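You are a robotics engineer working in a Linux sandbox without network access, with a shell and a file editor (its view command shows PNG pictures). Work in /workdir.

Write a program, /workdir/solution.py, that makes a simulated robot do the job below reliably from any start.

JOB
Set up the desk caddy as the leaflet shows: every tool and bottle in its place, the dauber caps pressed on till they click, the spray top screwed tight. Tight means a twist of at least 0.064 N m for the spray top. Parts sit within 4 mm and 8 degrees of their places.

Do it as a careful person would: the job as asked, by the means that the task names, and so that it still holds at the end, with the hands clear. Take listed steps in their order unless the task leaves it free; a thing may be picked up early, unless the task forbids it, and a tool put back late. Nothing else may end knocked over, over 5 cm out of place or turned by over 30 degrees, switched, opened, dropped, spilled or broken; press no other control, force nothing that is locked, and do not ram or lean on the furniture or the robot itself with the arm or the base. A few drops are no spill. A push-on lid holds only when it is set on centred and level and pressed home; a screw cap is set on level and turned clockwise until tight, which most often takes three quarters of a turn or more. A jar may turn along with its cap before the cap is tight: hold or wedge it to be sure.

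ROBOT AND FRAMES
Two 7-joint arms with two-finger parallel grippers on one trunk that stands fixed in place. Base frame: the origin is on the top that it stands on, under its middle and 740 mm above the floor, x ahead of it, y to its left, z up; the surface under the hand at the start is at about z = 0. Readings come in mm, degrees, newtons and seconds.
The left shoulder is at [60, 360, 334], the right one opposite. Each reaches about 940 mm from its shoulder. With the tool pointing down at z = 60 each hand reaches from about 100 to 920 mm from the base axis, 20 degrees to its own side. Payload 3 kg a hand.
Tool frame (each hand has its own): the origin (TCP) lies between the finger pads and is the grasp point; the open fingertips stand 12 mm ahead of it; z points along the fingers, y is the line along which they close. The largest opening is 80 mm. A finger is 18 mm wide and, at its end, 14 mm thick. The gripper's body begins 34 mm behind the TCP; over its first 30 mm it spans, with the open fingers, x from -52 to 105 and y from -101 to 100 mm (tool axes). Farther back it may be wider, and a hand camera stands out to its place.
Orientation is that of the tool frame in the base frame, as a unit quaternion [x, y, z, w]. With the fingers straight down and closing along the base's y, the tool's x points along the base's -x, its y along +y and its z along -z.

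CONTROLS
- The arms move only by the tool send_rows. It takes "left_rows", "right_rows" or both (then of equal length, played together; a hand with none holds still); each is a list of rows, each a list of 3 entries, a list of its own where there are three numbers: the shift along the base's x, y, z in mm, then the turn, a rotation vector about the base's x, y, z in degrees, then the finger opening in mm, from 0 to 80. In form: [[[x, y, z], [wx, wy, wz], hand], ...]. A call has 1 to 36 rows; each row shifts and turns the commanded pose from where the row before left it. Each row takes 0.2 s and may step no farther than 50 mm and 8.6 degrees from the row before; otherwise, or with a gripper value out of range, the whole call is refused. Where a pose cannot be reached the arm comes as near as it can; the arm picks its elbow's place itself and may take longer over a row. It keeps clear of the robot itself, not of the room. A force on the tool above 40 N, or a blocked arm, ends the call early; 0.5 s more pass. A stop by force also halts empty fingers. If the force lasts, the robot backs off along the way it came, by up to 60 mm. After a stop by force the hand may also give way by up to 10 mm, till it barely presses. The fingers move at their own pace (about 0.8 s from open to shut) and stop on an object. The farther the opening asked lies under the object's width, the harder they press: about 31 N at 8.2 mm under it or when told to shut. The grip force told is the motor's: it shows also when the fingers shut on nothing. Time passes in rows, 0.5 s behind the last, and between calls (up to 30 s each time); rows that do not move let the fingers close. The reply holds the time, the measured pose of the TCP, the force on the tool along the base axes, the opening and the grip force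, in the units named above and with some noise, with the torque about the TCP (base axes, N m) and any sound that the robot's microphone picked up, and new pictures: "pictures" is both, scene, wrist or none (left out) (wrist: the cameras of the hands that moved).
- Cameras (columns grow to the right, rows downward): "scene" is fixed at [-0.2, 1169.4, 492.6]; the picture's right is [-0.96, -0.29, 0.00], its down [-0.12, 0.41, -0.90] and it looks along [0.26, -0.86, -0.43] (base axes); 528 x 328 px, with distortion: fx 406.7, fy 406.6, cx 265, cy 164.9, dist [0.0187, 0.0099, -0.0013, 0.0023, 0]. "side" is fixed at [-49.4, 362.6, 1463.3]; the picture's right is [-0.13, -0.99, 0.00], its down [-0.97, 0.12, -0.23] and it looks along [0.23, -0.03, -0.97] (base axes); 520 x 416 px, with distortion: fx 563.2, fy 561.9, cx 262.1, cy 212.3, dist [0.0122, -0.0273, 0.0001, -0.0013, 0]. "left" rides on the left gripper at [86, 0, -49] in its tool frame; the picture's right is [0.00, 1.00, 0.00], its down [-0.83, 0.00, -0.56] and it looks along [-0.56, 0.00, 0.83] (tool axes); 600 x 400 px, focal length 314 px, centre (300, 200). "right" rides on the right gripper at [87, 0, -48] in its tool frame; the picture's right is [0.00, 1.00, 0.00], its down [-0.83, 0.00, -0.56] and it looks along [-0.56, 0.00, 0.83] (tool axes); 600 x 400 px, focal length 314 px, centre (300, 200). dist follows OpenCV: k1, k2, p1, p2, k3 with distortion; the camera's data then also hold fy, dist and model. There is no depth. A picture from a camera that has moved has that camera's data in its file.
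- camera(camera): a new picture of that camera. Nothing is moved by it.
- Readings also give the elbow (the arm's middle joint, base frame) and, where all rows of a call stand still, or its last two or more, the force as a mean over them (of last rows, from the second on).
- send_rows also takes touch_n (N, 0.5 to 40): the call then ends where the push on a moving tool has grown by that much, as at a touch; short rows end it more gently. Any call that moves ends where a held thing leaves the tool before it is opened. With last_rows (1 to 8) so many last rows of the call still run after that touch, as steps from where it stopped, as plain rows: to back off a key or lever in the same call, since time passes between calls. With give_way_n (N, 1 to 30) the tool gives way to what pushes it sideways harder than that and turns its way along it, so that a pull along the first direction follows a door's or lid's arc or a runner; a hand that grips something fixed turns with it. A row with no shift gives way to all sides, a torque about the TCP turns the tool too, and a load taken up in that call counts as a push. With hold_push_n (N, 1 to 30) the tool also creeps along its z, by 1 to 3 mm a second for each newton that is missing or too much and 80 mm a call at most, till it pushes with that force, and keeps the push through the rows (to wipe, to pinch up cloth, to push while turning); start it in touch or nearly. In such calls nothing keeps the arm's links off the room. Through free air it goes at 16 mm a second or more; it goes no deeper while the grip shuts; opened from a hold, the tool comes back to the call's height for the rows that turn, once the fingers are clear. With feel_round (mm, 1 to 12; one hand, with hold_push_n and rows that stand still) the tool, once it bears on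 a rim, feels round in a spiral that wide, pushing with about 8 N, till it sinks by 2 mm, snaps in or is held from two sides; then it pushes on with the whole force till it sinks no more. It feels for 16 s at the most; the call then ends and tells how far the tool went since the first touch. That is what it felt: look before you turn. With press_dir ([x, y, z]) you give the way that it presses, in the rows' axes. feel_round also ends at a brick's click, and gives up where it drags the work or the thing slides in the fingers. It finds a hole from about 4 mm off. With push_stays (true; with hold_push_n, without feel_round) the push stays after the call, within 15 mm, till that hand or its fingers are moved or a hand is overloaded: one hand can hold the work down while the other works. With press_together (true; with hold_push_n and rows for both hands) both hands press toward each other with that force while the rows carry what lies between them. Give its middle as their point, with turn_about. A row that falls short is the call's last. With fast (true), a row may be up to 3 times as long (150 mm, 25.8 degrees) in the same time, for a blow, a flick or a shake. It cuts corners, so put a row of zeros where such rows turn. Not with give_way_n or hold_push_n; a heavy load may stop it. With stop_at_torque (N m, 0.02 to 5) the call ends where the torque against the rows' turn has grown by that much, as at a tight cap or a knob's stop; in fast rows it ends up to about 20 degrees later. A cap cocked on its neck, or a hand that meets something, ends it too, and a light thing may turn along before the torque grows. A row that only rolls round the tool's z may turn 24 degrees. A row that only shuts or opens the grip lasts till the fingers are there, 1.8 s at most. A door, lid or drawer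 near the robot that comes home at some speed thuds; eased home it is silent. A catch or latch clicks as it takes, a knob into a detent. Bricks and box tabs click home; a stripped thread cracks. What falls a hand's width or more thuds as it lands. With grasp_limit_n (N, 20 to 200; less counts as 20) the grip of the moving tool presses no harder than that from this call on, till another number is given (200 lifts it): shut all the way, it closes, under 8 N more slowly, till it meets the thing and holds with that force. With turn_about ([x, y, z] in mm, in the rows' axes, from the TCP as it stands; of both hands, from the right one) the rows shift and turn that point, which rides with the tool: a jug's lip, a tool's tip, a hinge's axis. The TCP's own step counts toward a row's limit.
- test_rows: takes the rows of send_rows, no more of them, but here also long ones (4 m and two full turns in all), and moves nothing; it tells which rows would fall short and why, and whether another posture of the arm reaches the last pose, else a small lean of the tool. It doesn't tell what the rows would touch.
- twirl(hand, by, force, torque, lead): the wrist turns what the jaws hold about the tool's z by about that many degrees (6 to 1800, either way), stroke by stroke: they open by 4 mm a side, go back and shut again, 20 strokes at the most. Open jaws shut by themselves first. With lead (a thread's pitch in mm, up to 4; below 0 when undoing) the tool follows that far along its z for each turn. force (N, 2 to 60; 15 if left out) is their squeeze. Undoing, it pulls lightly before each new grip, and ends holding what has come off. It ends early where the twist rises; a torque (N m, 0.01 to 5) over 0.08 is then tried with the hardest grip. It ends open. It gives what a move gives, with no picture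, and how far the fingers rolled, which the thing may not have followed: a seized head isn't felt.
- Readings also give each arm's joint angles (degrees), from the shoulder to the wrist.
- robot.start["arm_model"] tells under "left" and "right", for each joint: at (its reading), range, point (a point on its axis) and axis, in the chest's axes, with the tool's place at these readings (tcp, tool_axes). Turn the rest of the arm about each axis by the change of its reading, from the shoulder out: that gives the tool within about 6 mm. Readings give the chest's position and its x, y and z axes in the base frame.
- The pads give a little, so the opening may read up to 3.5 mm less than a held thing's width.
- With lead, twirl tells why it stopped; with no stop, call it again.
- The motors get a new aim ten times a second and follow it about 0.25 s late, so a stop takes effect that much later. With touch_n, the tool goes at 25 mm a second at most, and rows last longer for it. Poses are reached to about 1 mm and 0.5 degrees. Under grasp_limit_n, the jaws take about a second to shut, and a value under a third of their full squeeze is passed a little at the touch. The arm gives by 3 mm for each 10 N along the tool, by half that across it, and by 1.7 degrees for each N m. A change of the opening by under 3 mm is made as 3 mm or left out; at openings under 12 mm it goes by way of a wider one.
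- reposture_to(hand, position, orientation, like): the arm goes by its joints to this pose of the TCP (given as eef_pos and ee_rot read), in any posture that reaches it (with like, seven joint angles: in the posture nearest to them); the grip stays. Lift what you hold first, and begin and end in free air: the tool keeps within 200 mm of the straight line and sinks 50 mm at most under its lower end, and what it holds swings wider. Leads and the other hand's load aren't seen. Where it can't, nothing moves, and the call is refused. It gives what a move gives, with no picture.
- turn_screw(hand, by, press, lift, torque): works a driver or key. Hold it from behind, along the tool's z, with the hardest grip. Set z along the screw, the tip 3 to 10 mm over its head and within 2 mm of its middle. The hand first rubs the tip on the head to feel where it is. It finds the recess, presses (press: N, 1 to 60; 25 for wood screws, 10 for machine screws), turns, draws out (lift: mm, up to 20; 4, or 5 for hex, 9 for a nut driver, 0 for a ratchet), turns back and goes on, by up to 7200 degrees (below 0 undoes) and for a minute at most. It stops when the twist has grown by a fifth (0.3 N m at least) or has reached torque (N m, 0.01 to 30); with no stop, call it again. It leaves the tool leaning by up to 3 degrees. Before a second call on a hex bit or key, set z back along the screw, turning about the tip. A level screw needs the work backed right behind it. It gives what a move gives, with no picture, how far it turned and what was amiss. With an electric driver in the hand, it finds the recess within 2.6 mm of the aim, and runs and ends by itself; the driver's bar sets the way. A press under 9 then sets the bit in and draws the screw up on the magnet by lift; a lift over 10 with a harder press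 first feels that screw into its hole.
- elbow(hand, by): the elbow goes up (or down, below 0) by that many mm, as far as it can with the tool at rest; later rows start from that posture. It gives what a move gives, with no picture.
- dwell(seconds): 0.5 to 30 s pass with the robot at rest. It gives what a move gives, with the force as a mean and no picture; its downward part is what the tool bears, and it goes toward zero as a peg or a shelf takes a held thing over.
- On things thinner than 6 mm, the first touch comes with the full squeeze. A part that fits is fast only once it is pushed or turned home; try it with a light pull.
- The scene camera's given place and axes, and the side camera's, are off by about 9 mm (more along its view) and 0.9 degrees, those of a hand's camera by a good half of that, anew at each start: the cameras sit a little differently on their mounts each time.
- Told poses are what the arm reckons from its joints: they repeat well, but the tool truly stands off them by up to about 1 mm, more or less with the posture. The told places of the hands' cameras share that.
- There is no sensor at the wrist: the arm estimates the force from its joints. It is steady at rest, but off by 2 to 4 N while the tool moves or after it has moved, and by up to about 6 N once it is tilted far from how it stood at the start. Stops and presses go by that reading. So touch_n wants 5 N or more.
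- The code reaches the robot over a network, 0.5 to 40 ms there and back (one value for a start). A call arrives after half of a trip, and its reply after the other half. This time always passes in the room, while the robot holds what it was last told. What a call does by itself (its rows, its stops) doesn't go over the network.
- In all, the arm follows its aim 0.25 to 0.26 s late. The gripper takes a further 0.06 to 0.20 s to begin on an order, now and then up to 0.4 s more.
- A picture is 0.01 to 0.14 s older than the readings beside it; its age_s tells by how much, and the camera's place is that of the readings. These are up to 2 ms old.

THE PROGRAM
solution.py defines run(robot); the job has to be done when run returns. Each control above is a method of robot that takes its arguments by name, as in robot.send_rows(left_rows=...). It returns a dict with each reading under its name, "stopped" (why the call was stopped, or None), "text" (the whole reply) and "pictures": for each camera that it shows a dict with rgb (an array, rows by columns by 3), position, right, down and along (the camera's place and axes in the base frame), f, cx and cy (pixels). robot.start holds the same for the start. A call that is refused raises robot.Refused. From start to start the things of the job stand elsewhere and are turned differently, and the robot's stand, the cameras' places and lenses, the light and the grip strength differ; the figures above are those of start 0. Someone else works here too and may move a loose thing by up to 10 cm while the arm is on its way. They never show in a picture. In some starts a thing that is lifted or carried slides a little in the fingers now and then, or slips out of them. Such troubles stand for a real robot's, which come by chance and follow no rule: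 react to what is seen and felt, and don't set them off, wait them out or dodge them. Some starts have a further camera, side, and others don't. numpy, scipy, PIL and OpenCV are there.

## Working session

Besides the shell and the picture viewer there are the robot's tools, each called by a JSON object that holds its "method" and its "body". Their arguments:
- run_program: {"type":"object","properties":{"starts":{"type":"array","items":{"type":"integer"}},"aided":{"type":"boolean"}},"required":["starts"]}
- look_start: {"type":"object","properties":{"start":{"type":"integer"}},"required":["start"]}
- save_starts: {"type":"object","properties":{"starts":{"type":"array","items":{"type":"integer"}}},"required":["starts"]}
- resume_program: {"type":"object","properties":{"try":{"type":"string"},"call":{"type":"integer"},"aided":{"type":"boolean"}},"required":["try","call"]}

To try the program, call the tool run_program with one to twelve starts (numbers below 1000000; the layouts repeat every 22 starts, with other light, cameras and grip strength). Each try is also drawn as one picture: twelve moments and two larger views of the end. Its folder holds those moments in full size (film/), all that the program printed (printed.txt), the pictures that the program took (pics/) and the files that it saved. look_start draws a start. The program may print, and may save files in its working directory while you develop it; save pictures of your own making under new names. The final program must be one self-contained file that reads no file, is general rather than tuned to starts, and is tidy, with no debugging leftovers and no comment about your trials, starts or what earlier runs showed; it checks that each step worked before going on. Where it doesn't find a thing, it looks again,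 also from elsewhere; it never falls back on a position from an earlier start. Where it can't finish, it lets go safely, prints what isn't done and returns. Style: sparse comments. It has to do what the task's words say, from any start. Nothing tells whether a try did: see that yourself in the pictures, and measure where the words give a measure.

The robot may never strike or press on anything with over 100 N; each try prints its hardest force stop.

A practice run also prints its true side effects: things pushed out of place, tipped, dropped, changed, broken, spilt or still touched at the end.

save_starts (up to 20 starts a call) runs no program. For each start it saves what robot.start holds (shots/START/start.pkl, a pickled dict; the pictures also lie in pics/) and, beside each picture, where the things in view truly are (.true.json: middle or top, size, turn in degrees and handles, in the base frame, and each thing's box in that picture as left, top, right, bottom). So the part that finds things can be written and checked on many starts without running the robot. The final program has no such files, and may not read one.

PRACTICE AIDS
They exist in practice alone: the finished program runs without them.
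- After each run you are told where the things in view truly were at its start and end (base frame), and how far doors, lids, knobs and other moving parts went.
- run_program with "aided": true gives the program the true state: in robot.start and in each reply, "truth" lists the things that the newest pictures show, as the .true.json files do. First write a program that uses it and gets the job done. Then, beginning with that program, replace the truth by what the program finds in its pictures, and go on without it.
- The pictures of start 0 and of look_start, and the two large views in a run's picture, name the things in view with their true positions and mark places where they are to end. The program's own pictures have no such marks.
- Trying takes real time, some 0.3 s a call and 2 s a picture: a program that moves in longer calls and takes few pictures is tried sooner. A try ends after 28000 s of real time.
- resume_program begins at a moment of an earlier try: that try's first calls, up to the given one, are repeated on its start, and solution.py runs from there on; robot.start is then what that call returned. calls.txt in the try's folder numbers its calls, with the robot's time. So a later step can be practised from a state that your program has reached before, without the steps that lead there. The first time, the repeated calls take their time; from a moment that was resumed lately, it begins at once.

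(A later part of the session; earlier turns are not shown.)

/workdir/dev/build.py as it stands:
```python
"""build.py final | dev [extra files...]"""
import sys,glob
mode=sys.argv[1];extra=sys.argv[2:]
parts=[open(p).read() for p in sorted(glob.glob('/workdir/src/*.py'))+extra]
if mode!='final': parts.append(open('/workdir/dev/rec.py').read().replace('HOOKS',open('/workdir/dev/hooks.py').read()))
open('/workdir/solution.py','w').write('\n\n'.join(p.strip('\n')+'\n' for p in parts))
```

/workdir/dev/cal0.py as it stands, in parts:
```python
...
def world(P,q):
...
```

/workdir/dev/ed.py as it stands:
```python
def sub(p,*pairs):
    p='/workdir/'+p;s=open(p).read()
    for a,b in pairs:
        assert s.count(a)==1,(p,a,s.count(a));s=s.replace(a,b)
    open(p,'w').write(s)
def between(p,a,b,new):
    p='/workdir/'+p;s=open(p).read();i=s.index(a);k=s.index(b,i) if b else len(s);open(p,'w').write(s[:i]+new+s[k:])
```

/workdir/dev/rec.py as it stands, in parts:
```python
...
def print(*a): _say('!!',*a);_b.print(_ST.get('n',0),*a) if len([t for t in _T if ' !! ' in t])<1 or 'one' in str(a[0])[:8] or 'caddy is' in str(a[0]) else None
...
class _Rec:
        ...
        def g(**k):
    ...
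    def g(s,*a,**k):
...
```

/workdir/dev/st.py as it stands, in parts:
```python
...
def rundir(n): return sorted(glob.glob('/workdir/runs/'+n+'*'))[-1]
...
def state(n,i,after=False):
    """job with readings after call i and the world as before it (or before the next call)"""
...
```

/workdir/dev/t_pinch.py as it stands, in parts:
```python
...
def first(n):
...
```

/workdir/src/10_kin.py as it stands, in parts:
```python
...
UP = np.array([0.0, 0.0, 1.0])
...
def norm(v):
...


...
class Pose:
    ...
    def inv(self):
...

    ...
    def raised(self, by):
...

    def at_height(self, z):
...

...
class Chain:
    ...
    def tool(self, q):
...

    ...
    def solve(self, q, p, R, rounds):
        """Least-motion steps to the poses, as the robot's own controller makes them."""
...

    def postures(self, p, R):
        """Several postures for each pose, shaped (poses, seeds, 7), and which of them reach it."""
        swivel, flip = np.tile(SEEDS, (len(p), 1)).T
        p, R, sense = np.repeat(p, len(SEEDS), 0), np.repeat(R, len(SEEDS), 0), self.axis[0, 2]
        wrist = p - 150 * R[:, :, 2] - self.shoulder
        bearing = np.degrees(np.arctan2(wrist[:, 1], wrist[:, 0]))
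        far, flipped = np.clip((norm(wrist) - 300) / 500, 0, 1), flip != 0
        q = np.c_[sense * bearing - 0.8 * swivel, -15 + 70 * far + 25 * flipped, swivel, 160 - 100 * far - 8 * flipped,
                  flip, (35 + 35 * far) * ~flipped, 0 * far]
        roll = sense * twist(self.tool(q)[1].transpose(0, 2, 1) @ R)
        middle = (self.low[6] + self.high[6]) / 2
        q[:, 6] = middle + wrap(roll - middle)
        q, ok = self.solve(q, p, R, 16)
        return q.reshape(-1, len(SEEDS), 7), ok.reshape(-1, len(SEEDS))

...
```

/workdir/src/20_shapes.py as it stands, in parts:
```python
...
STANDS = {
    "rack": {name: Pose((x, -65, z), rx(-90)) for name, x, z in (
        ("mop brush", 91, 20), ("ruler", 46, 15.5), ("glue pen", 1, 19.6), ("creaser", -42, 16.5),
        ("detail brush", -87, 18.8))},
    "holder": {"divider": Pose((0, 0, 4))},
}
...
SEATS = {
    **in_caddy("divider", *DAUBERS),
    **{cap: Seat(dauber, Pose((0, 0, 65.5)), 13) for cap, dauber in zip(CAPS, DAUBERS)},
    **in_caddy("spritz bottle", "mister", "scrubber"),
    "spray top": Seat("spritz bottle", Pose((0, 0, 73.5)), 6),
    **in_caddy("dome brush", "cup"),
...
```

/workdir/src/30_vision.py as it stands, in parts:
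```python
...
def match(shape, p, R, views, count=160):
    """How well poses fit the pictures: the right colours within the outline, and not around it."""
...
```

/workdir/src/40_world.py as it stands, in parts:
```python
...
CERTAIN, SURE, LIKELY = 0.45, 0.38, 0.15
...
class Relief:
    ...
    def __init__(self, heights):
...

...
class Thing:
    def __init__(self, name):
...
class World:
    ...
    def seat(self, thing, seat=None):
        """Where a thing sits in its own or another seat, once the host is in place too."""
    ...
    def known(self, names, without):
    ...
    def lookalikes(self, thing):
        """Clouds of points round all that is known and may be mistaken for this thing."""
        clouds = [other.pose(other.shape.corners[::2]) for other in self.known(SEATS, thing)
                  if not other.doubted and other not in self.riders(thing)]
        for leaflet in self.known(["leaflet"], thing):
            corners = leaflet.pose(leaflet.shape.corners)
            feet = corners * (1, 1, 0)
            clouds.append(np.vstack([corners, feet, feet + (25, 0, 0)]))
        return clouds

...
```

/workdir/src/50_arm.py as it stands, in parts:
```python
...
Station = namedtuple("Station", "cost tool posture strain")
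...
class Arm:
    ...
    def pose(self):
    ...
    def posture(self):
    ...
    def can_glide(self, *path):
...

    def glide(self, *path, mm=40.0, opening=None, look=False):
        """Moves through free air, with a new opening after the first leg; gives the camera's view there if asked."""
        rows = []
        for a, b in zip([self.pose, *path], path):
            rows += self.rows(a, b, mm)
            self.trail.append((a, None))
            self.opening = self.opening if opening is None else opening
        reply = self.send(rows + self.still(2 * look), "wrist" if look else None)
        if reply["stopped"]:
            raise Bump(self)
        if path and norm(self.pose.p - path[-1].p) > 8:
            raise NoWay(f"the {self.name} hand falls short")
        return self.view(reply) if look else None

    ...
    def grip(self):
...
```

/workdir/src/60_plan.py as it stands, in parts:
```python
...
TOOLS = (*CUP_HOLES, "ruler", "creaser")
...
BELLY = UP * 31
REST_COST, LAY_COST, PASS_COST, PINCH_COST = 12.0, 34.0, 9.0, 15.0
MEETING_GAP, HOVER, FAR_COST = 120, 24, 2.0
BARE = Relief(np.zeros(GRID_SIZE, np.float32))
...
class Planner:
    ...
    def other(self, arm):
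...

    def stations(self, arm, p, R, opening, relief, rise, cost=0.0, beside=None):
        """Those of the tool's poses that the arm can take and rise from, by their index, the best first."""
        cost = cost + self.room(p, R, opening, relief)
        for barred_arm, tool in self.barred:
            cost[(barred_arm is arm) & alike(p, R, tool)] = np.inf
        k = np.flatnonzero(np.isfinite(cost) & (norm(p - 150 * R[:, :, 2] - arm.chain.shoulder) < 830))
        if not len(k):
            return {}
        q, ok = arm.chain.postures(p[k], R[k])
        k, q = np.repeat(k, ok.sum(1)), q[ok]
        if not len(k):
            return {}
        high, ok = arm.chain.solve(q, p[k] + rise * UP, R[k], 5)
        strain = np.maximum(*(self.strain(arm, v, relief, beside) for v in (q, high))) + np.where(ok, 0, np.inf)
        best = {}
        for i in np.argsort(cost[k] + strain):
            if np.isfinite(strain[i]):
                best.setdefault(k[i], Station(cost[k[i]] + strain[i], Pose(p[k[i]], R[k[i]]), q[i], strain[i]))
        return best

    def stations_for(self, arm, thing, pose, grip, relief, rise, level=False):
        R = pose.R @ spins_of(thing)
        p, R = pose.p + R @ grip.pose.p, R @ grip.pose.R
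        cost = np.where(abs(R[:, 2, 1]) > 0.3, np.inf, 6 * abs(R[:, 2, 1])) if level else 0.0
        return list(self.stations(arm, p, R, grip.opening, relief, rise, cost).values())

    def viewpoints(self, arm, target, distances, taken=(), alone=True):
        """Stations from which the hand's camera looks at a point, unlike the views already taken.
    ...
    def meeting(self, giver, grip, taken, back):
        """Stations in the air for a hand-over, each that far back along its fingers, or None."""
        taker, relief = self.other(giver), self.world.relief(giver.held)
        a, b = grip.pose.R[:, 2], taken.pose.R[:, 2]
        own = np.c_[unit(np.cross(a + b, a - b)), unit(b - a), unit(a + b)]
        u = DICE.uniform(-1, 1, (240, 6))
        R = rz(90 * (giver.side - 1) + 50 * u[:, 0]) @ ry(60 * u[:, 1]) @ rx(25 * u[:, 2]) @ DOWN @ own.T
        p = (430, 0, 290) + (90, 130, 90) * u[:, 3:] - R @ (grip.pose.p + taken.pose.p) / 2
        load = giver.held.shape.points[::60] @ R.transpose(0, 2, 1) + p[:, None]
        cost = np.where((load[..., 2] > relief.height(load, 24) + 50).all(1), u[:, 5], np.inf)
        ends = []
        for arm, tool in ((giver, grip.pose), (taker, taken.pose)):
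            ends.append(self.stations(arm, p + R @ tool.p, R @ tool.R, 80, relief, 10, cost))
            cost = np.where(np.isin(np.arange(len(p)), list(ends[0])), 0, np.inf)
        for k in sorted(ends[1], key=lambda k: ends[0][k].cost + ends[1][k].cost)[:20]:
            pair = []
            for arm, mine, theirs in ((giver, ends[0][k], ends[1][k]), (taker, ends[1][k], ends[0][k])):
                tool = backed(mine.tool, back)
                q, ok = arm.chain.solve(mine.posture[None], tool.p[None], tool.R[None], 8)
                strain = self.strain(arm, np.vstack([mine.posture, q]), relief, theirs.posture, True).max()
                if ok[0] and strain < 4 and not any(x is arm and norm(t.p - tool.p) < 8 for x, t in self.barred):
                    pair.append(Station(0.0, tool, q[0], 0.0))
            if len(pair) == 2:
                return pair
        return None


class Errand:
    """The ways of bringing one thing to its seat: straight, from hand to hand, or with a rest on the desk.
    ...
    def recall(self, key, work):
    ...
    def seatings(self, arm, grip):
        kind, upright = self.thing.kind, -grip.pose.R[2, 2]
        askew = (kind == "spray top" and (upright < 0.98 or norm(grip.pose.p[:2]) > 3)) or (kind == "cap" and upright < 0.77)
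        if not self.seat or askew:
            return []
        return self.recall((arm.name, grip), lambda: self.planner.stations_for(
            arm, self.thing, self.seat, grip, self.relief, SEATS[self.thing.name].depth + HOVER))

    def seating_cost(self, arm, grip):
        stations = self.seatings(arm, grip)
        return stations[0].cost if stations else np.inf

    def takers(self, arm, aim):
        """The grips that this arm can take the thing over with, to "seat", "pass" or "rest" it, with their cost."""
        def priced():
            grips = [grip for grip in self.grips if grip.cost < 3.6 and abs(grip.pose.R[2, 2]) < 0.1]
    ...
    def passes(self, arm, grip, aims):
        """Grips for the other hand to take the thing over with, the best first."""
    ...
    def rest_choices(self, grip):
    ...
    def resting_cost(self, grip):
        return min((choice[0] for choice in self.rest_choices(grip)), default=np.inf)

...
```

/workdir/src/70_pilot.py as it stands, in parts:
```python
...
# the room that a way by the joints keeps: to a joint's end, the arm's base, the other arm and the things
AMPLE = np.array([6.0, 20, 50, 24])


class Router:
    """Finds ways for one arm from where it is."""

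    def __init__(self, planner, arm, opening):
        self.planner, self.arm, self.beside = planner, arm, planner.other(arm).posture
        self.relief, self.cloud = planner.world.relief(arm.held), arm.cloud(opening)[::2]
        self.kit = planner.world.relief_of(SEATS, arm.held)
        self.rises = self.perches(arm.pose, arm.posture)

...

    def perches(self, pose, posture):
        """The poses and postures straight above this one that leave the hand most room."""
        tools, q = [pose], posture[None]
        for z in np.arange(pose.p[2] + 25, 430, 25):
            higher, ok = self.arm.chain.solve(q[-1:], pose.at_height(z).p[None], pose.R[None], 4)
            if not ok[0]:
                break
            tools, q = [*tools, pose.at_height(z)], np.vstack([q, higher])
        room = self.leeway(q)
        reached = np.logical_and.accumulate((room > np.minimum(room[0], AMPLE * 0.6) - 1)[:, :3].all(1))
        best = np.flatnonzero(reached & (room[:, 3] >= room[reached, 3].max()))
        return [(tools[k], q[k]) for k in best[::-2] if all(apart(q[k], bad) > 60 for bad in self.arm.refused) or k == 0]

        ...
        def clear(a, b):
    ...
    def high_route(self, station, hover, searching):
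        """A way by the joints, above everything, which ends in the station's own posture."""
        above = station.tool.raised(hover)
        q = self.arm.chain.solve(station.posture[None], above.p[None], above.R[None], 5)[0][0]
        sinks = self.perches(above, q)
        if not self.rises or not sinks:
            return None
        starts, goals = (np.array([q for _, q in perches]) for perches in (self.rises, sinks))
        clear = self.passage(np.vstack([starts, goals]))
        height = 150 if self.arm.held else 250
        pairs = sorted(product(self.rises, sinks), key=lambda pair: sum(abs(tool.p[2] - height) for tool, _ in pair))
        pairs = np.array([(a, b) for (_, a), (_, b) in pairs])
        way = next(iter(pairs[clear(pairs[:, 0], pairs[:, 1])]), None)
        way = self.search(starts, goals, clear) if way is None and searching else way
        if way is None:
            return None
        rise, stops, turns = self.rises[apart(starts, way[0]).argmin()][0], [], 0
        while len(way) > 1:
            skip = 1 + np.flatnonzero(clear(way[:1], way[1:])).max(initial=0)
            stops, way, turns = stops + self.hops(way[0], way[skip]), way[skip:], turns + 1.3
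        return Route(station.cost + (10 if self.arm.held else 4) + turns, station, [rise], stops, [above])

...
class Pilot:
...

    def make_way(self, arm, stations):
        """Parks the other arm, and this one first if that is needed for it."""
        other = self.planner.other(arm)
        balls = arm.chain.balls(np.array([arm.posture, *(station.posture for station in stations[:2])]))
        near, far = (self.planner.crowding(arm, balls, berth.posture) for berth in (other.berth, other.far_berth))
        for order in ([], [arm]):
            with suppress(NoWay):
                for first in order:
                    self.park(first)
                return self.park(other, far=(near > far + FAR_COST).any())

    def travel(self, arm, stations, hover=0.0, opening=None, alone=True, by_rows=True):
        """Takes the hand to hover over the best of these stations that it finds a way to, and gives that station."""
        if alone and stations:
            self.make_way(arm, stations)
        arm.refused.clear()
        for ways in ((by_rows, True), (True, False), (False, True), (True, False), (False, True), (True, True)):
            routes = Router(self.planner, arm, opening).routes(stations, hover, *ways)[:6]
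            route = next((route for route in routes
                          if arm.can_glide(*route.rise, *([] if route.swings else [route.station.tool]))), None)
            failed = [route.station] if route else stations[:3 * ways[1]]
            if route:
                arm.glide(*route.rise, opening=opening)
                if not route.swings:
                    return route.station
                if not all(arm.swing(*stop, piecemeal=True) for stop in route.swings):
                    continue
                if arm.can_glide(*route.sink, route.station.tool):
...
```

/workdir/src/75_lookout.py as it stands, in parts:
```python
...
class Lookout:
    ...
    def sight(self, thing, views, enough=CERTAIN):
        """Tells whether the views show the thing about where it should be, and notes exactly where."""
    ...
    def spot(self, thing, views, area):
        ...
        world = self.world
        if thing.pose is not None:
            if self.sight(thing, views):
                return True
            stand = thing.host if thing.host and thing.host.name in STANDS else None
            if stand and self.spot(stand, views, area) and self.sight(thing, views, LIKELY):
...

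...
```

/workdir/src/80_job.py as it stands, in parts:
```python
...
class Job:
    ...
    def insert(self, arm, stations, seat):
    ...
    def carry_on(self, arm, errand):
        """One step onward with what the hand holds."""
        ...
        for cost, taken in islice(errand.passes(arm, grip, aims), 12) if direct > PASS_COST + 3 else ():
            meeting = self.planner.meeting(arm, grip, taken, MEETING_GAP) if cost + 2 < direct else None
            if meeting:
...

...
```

```bash
cd /workdir && grep -n "LIKELY, \|^LIKELY\|SURE, " src/*.py | head -3; grep -n "CAP_T\|CAP_N" dev/rec.py | head -4; cat > /tmp/e1.py <<'EOF'
import sys; sys.path.insert(0,'dev')
from ed import *
sub('src/60_plan.py',
('''        strain = np.maximum(*(self.strain(arm, v, relief, beside) for v in (q, high))) + np.where(ok, 0, np.inf)
''','''        strain = np.maximum(*(self.strain(arm, v, relief, beside) for v in (q, high))) + np.where(ok, 0, np.inf)
        if approach:
            high, ok = arm.chain.solve(high, p[k] + (rise + approach) * UP, R[k], 5)
            strain = np.maximum(strain, np.minimum(self.strain(arm, high, relief, beside) + 99 * ~ok, CRAMPED_COST))
'''),
('''    def stations(self, arm, p, R, opening, relief, rise, cost=0.0, beside=None):
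        """Those of the tool's poses that the arm can take and rise from, by their index, the best first."""
''','''    def stations(self, arm, p, R, opening, relief, rise, cost=0.0, beside=None, approach=0):
        """Those of the tool's poses that the arm can take and rise from, by their index, the best first.

        approach: how much higher yet it should get."""
'''),
('''    def stations_for(self, arm, thing, pose, grip, relief, rise, level=False):''','''    def stations_for(self, arm, thing, pose, grip, relief, rise, level=False, approach=0):'''),
('''relief, rise, cost).values())

    def viewpoints''','''relief, rise, cost, approach=approach).values())

    def viewpoints'''),
('''SEATS[self.thing.name].depth + HOVER))''','''SEATS[self.thing.name].depth + HOVER, approach=APPROACH))'''),
('''REST_COST, LAY_COST, PASS_COST, PINCH_COST = 12.0, 34.0, 9.0, 15.0
MEETING_GAP, HOVER, FAR_COST = 120, 24, 2.0''','''REST_COST, LAY_COST, PASS_COST, PINCH_COST, FAR_COST, CRAMPED_COST = 12.0, 34.0, 9.0, 15.0, 2.0, 18.0
MEETING_GAP, HOVER, APPROACH = 120, 24, 60'''),
)
sub('src/70_pilot.py',
('''    def make_way(self, arm, stations):''','''    def make_way(self, arm, stations, hover):'''),
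('''        other = self.planner.other(arm)
        balls = arm.chain.balls(np.array([arm.posture, *(station.posture for station in stations[:2])]))
''','''        other, postures = self.planner.other(arm), [arm.posture]
        for station, up in product(stations[:2], (0, hover, hover + APPROACH) if hover else (0,)):
            postures.append(arm.chain.posture_near(station.posture, station.tool.raised(up))[0])
        balls = arm.chain.balls(np.array(postures))
'''),
('''self.make_way(arm, stations)
''','''self.make_way(arm, stations, hover)
'''),
('''        q = self.arm.chain.solve(station.posture[None], above.p[None], above.R[None], 5)[0][0]
        sinks = self.perches(above, q)
''','''        sinks = self.perches(above, self.arm.chain.posture_near(station.posture, above)[0])
'''),
('''    def perches(self, pose, posture):''','''    def perches(self, pose, posture, ceiling=CEILING):'''),
('''        for z in np.arange(pose.p[2] + 25, 430, 25):
            higher, ok = self.arm.chain.solve(q[-1:], pose.at_height(z).p[None], pose.R[None], 4)
            if not ok[0]:
''','''        for z in np.arange(pose.p[2] + 25, ceiling, 25):
            higher, ok = self.arm.chain.posture_near(q[-1], pose.at_height(z))
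            if not ok:
'''),
('''    def __init__(self, planner, arm, opening):''','''    def __init__(self, planner, arm, opening, ceiling):'''),
('''self.rises = self.perches(arm.pose, arm.posture)''','''self.rises = self.perches(arm.pose, arm.posture, ceiling)'''),
('''AMPLE = np.array([6.0, 20, 50, 24])
''','''AMPLE = np.array([6.0, 20, 50, 24])
CEILING = 430
'''),
('''        arm.refused.clear()
        for ways in ((by_rows, True), (True, False), (False, True), (True, False), (False, True), (True, True)):
            routes = Router(self.planner, arm, opening).routes(stations, hover, *ways)[:6]
''','''        arm.refused.clear()
        for k, ways in enumerate([(by_rows, True), *[(True, False), (False, True)] * 2, (True, True)]):
            ceiling = arm.ceiling(CEILING) if k and ways[1] else CEILING
            routes = Router(self.planner, arm, opening, ceiling).routes(stations, hover, *ways)[:6]
'''),
)
sub('src/10_kin.py',
('''    def postures(self, p, R):''','''    def posture_near(self, posture, tool):
        """The posture that this one goes over into on the way to a pose, and whether it gets there."""
        q, ok = self.solve(posture[None], tool.p[None], tool.R[None], 8)
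        return q[0], ok[0]

    def postures(self, p, R):'''))
sub('src/60_plan.py',
('''                q, ok = arm.chain.solve(mine.posture[None], tool.p[None], tool.R[None], 8)
''','''                q, ok = arm.chain.posture_near(mine.posture, tool)
'''),
('if ok[0] and strain < 4','if ok and strain < 4'),
('Station(0.0, tool, q[0], 0.0))','Station(0.0, tool, q, 0.0))'))
sub('src/50_arm.py',
('''    def glide(self, *path,''','''    def ceiling(self, limit):
        """The height to which the robot lets the hand rise straight up."""
        heights = np.arange(self.pose.p[2] + 25, limit, 25)[::-1]
        return next((z + 1 for z in heights if self.can_glide(self.pose.at_height(z))), 0)

    def glide(self, *path,'''))
sub('src/75_lookout.py',
('''            if self.sight(thing, views):
                return True
            stand''','''            if self.sight(thing, views, 2 * LIKELY if thing.seated else CERTAIN):
                return True
            stand'''))
sub('src/40_world.py',
('''        for leaflet in self.known(["leaflet"], thing):''','''        for stand in self.known(STANDS, thing):
            clouds += [stand.pose(part.corners.reshape(-1, 3)) for part in stand.shape.parts]
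        for leaflet in self.known(["leaflet"], thing):'''))
EOF
python /tmp/e1.py && sed -i 's/CAP_T *= *2500/CAP_T=3600/' dev/rec.py && python dev/build.py dev && grep -n '"rack":\|"holder":' src/20_shapes.py | cut -c1-250; grep -n "Router(" dev/*.py | cut -c1-100
```

```text
src/40_world.py:6:CERTAIN, SURE, LIKELY = 0.45, 0.38, 0.15
src/75_lookout.py:158:        best, sure, self.hunches = None, SURE, []
2:CAP_T,CAP_N=2500,14
23:            if _ST.get('t',0)>CAP_T or sum(' !! ' in t for t in _T)>CAP_N: raise RuntimeError('dev cap')
206:    "holder": Shape(block(68.5, 19.5, 0, 20, "wood", corner=4), order=2),
207:    "rack": Shape(*(block(108, 5, 0, 14, "wood", y=y) for y in (-45, 45)),
247:    "rack": {name: Pose((x, -65, z), rx(-90)) for name, x, z in (
250:    "holder": {"divider": Pose((0, 0, 4))},
dev/t_nw.py:8:    R=Router(j.planner,arm,None);hover=SEATS[th.name].depth+HOVER
dev/t_route.py:14:    n,i,name,hand=c.split(':');j,a,S,hover,op=case(n,int(i),name,hand);R=Router(j.
```

```bash
cd /workdir && sed -i 's/CAP_T,CAP_N=2500,14/CAP_T,CAP_N=3600,14/' dev/rec.py && python dev/build.py dev && cd dev && cat > t_nw2.py <<'EOF'
from st import *
import re,time
np.set_printoptions(precision=0,suppress=True,linewidth=200)
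def setq(j,a,q):
    p,R=a.chain.tool(q[None]);rd=a.readings
    rd[a.name+'_eef_pos']=p[0];rd[a.name+'_ee_rot']=Rotation.from_matrix(R[0]).as_quat();rd[a.name+'_joint angles']=q
def desc(g): return f"s{g.pose.p[2]:.0f} up{-g.pose.R[2,2]:.2f} c{g.cost:.1f}"
for spec in sys.argv[1:]:
    n,name=spec.split(':')
    i=[int(l.split()[0]) for l in open(rundir(n)+'/trace.txt') if re.match(r'\d+ t\d+ hand_over '+name,l)][0]
    j=state(n,i);arm=[a for a in j.arms if a.held][0];th=arm.held;o=j.planner.other(arm)
    e=Errand(j.planner,th,j.world.seat(th));g=arm.grip()
    print(spec,i,arm.name,desc(g),'seat',j.world.seat(th).p,'direct',e.seating_cost(arm,g),'rest',e.resting_cost(g))
    for aim in ('seat','pass'):
        t=time.time();ps=list(islice(e.passes(arm,g,[aim]),1))
        print('  ',aim,[(round(c,1),desc(t_)) for c,t_ in ps],round(time.time()-t,1))
        if aim=='seat' and ps: first=ps[0][1]
    if 'first' in dir():
        m=j.planner.meeting(arm,g,first,MEETING_GAP)
        if not m: print('  no meeting');continue
        st=e.seatings(o,first)
        if not st: continue
        setq(j,o,m[1].posture);o.held,o.hold=th,first.pose.inv();arm.held=None;o.readings[o.name+'_width']=first.width
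        j.pilot.park=lambda a,far=False:(setq(j,a,(a.far_berth if far else a.berth).posture),print('   park far',far))
        hover=SEATS[th.name].depth+HOVER
        j.pilot.make_way(o,st,hover)
        print('   routes',[len(Router(j.planner,o,None,CEILING).routes(st,hover,True,True)) for _ in range(3)],flush=True)
        del first
EOF
OMP_NUM_THREADS=1 timeout 560 python t_nw2.py 047_start440:ruler 047_start427:creaser 047_start427:ruler 047_start441:creaser 047_start444:ruler 047_start446:ruler 047_start450:ruler
```

```text
047_start440:ruler 872 left s60 up0.00 c0.0 seat [261. 401.   6.] direct inf rest 37.0
   seat [(np.float64(27.9), 's120 up0.97 c0.9')] 2.0
   pass [] 1.8
   park far True
   routes [0, 0, 0]
047_start427:creaser 745 left s60 up0.00 c0.0 seat [288. 287.   6.] direct inf rest 37.0
   seat [(np.float64(13.1), 's100 up1.00 c0.7')] 2.2
   pass [] 1.8
  no meeting
047_start427:ruler 853 left s60 up0.00 c0.0 seat [252. 287.   6.] direct inf rest 37.0
   seat [(np.float64(14.2), 's120 up0.97 c0.9')] 2.7
   pass [] 2.2
   park far True
   routes [1, 1, 1]
047_start441:creaser 612 left s60 up0.00 c0.0 seat [282. 362.   6.] direct inf rest 37.0
   seat [(np.float64(13.8), 's100 up0.87 c1.2')] 2.3
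   pass [] 1.9
  no meeting
047_start444:ruler 970 left s59 up0.00 c0.0 seat [259. 275.   6.] direct inf rest 37.0
   seat [(np.float64(12.6), 's120 up0.97 c0.9')] 2.7
   pass [] 2.4
   park far True
   routes [1, 1, 1]
047_start446:ruler 904 left s80 up0.00 c0.0 seat [264. 296.   6.] direct inf rest 37.0
   seat [(np.float64(14.7), 's120 up0.97 c0.9')] 2.9
   pass [] 2.2
   park far True
   routes [1, 1, 1]
047_start450:ruler 1079 left s80 up0.00 c0.0 seat [195. 335.   6.] direct inf rest 37.0
   seat [(np.float64(32.2), 's127 up0.87 c4.2')] 0.5
   pass [] 0.3
   park far True
   routes [0, 0, 0]
```

```bash
cd /workdir && grep -n "\.rests" src/*.py | cut -c1-170; cat > /tmp/e2.py <<'EOF'
import sys; sys.path.insert(0,'dev')
from ed import *
sub('src/60_plan.py',
('15.0, 2.0, 18.0','15.0, 2.0, 30.0'),
('''        return self.recall((arm.name, grip), lambda: self.planner.stations_for(
            arm, self.thing, self.seat, grip, self.relief, SEATS[self.thing.name].depth + HOVER, approach=APPROACH))''',
'''        rise = SEATS[self.thing.name].depth + HOVER
        return self.recall((arm.name, grip), lambda: self.planner.stations_for(
            arm, self.thing, self.seat, grip, self.relief, rise, approach=APPROACH * (kind in TOOLS)))'''),
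('''        return min((choice[0] for choice in self.rest_choices(grip)), default=np.inf)''',
'''        return min((choice[0] for choice in self.rest_choices(grip)), default=np.inf) + 4 * self.thing.rests'''))
sub('src/80_job.py',
('if cost + 2 < direct else None','if cost + 2 < min(direct, resting + 4) else None'))
EOF
python /tmp/e2.py && python dev/build.py dev && cd dev && cat > t_co.py <<'EOF'
from st import *
import re,time
np.set_printoptions(precision=0,suppress=True,linewidth=200)
def desc(g): return f"s{g.pose.p[2]:.0f} up{-g.pose.R[2,2]:.2f}"
for n in sys.argv[1:]:
  for name in ('glue pen','detail brush','mop brush','creaser','ruler'):
    i=[int(l.split()[0]) for l in open(rundir(n)+'/trace.txt') if re.match(r'\d+ t\d+ (hand_over|insert|put_down) '+name,l)][0]
    j=state(n,i);arm=[a for a in j.arms if a.held][0];th=arm.held;arm.meant=arm.grip()
    e=Errand(j.planner,th,j.world.seat(th))
    j.hand_over=lambda a,t,m:f"pass {desc(t)} seat {e.seating_cost(j.planner.other(a),t):.1f}"
    j.put_down=lambda *a:'rest';j.insert=lambda a,s,_:f'insert {s[0].cost:.1f}'
    try: r=j.carry_on(arm,e)
    except Setback as s: r=s
    print(n[-3:],name[:6],arm.name,r,end=' | ',flush=True)
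  print()
EOF
(OMP_NUM_THREADS=1 timeout 560 python t_co.py 047_start440 047_start427 047_start441 047_start444 047_start446 > /tmp/o1 2>&1 &  OMP_NUM_THREADS=1 timeout 560 python t_co.py 047_start450 047_start426 047_start437 047_start443 047_start445 047_start447 > /tmp/o2 2>&1; wait; cat /tmp/o1 /tmp/o2)
```

```text
src/20_shapes.py:134:        self.parts, self.rests, self.order, self.yaws = parts, rests, order, yaws
src/40_world.py:95:        self.twists, self.rests = [], 0
src/40_world.py:255:        rests = rests or [shape.resting(shape.rests[0])]
src/60_plan.py:311:        poses = [(REST_COST if tilt == 0 else LAY_COST, shape.resting(tilt), shape.resting(tilt)) for tilt in shape.rests]
src/75_lookout.py:163:        for floor, tilt in product((0, 30, 20, 14, FLOOR) if thing.name in SEATS else (0,), thing.shape.rests):
src/80_job.py:106:        thing.rests += 1
src/80_job.py:343:        before = thing.rests
src/80_job.py:344:        self.persist(thing, False, lambda: thing.rests > before)
440 glue p left insert 0.0 | 440 detail left insert 1.0 | 440 mop br left insert 3.0 | 440 crease left pass s106 up0.87 seat 5.5 | 440 ruler left pass s140 up0.71 seat 19.0 | 
427 glue p left insert 0.0 | 427 detail left insert 1.0 | 427 mop br left insert 8.0 | 427 crease left pass s106 up1.00 seat 3.4 | 427 ruler left pass s120 up0.97 seat 4.2 | 
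441 glue p left insert 0.0 | 441 detail left insert 1.0 | 441 mop br left insert 4.1 | 441 crease left pass s109 up0.71 seat 2.5 | 441 ruler left pass s123 up0.87 seat 16.1 | 
444 glue p left insert 3.0 | 444 detail left insert 3.5 | 444 mop br left pass s96 up0.50 seat 3.0 | 444 crease left pass s106 up1.00 seat 3.4 | 444 ruler left pass s120 up0.97 seat 2.7 | 
446 glue p left insert 0.0 | 446 detail left insert 3.0 | 446 mop br left insert 3.0 | 446 crease left pass s106 up0.87 seat 3.0 | 446 ruler left pass s120 up0.97 seat 4.7 | 
450 glue p left insert 1.0 | 450 detail left insert 1.0 | 450 mop br left pass s97 up0.71 seat 3.1 | 450 crease left pass s100 up0.97 seat 22.9 | 450 ruler left rest | 
426 glue p right insert 0.0 | 426 detail right insert 1.0 | 426 mop br right insert 3.1 | 426 crease right pass s106 up1.00 seat 1.0 | 426 ruler left insert 0.6 | 
437 glue p left insert 0.0 | 437 detail left insert 1.0 | 437 mop br left insert 5.1 | 437 crease left pass s109 up0.79 seat 20.1 | 437 ruler left pass s24 up0.00 seat inf | 
443 glue p left insert 0.9 | 443 detail left insert 1.0 | 443 mop br right insert 3.0 | 443 crease left pass s106 up1.00 seat 1.0 | 443 ruler left pass s134 up0.97 seat 1.2 | 
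445 glue p right insert 3.1 | 445 detail left insert 1.0 | 445 mop br left insert 8.0 | 445 crease left pass s106 up1.00 seat 1.0 | 445 ruler left pass s134 up0.92 seat 0.1 | 
447 glue p right insert 0.1 | 447 detail left insert 1.0 | 447 mop br right pass s118 up0.50 seat 3.0 | 447 crease right pass s106 up1.00 seat 2.4 | 447 ruler left insert 4.3 | 
```

```bash
cd /workdir && cat > /tmp/e3.py <<'EOF'
import sys; sys.path.insert(0,'dev')
from ed import *
sub('src/60_plan.py',
('''        stations = self.seatings(arm, grip)
        return stations[0].cost if stations else np.inf
''','''        stations = self.seatings(arm, grip)
        if not stations:
            return np.inf
        balked = any(other is arm and norm(tool.p - stations[0].tool.p) < 50 for other, tool in self.planner.barred)
        return stations[0].cost + 15 * (balked and self.thing.kind in TOOLS)
'''))
EOF
python /tmp/e3.py && python dev/build.py dev && sed -n 76,84p runs/047_start410/calls.txt | cut -c1-150
```

```text
76 161.1 s test_rows
77 163.6 s send_rows
78 165.1 s send_rows
79 166.0 s send_rows
80 166.8 s test_rows
81 166.8 s test_rows
82 167.2 s test_rows
83 167.2 s test_rows
84 167.5 s test_rows
```

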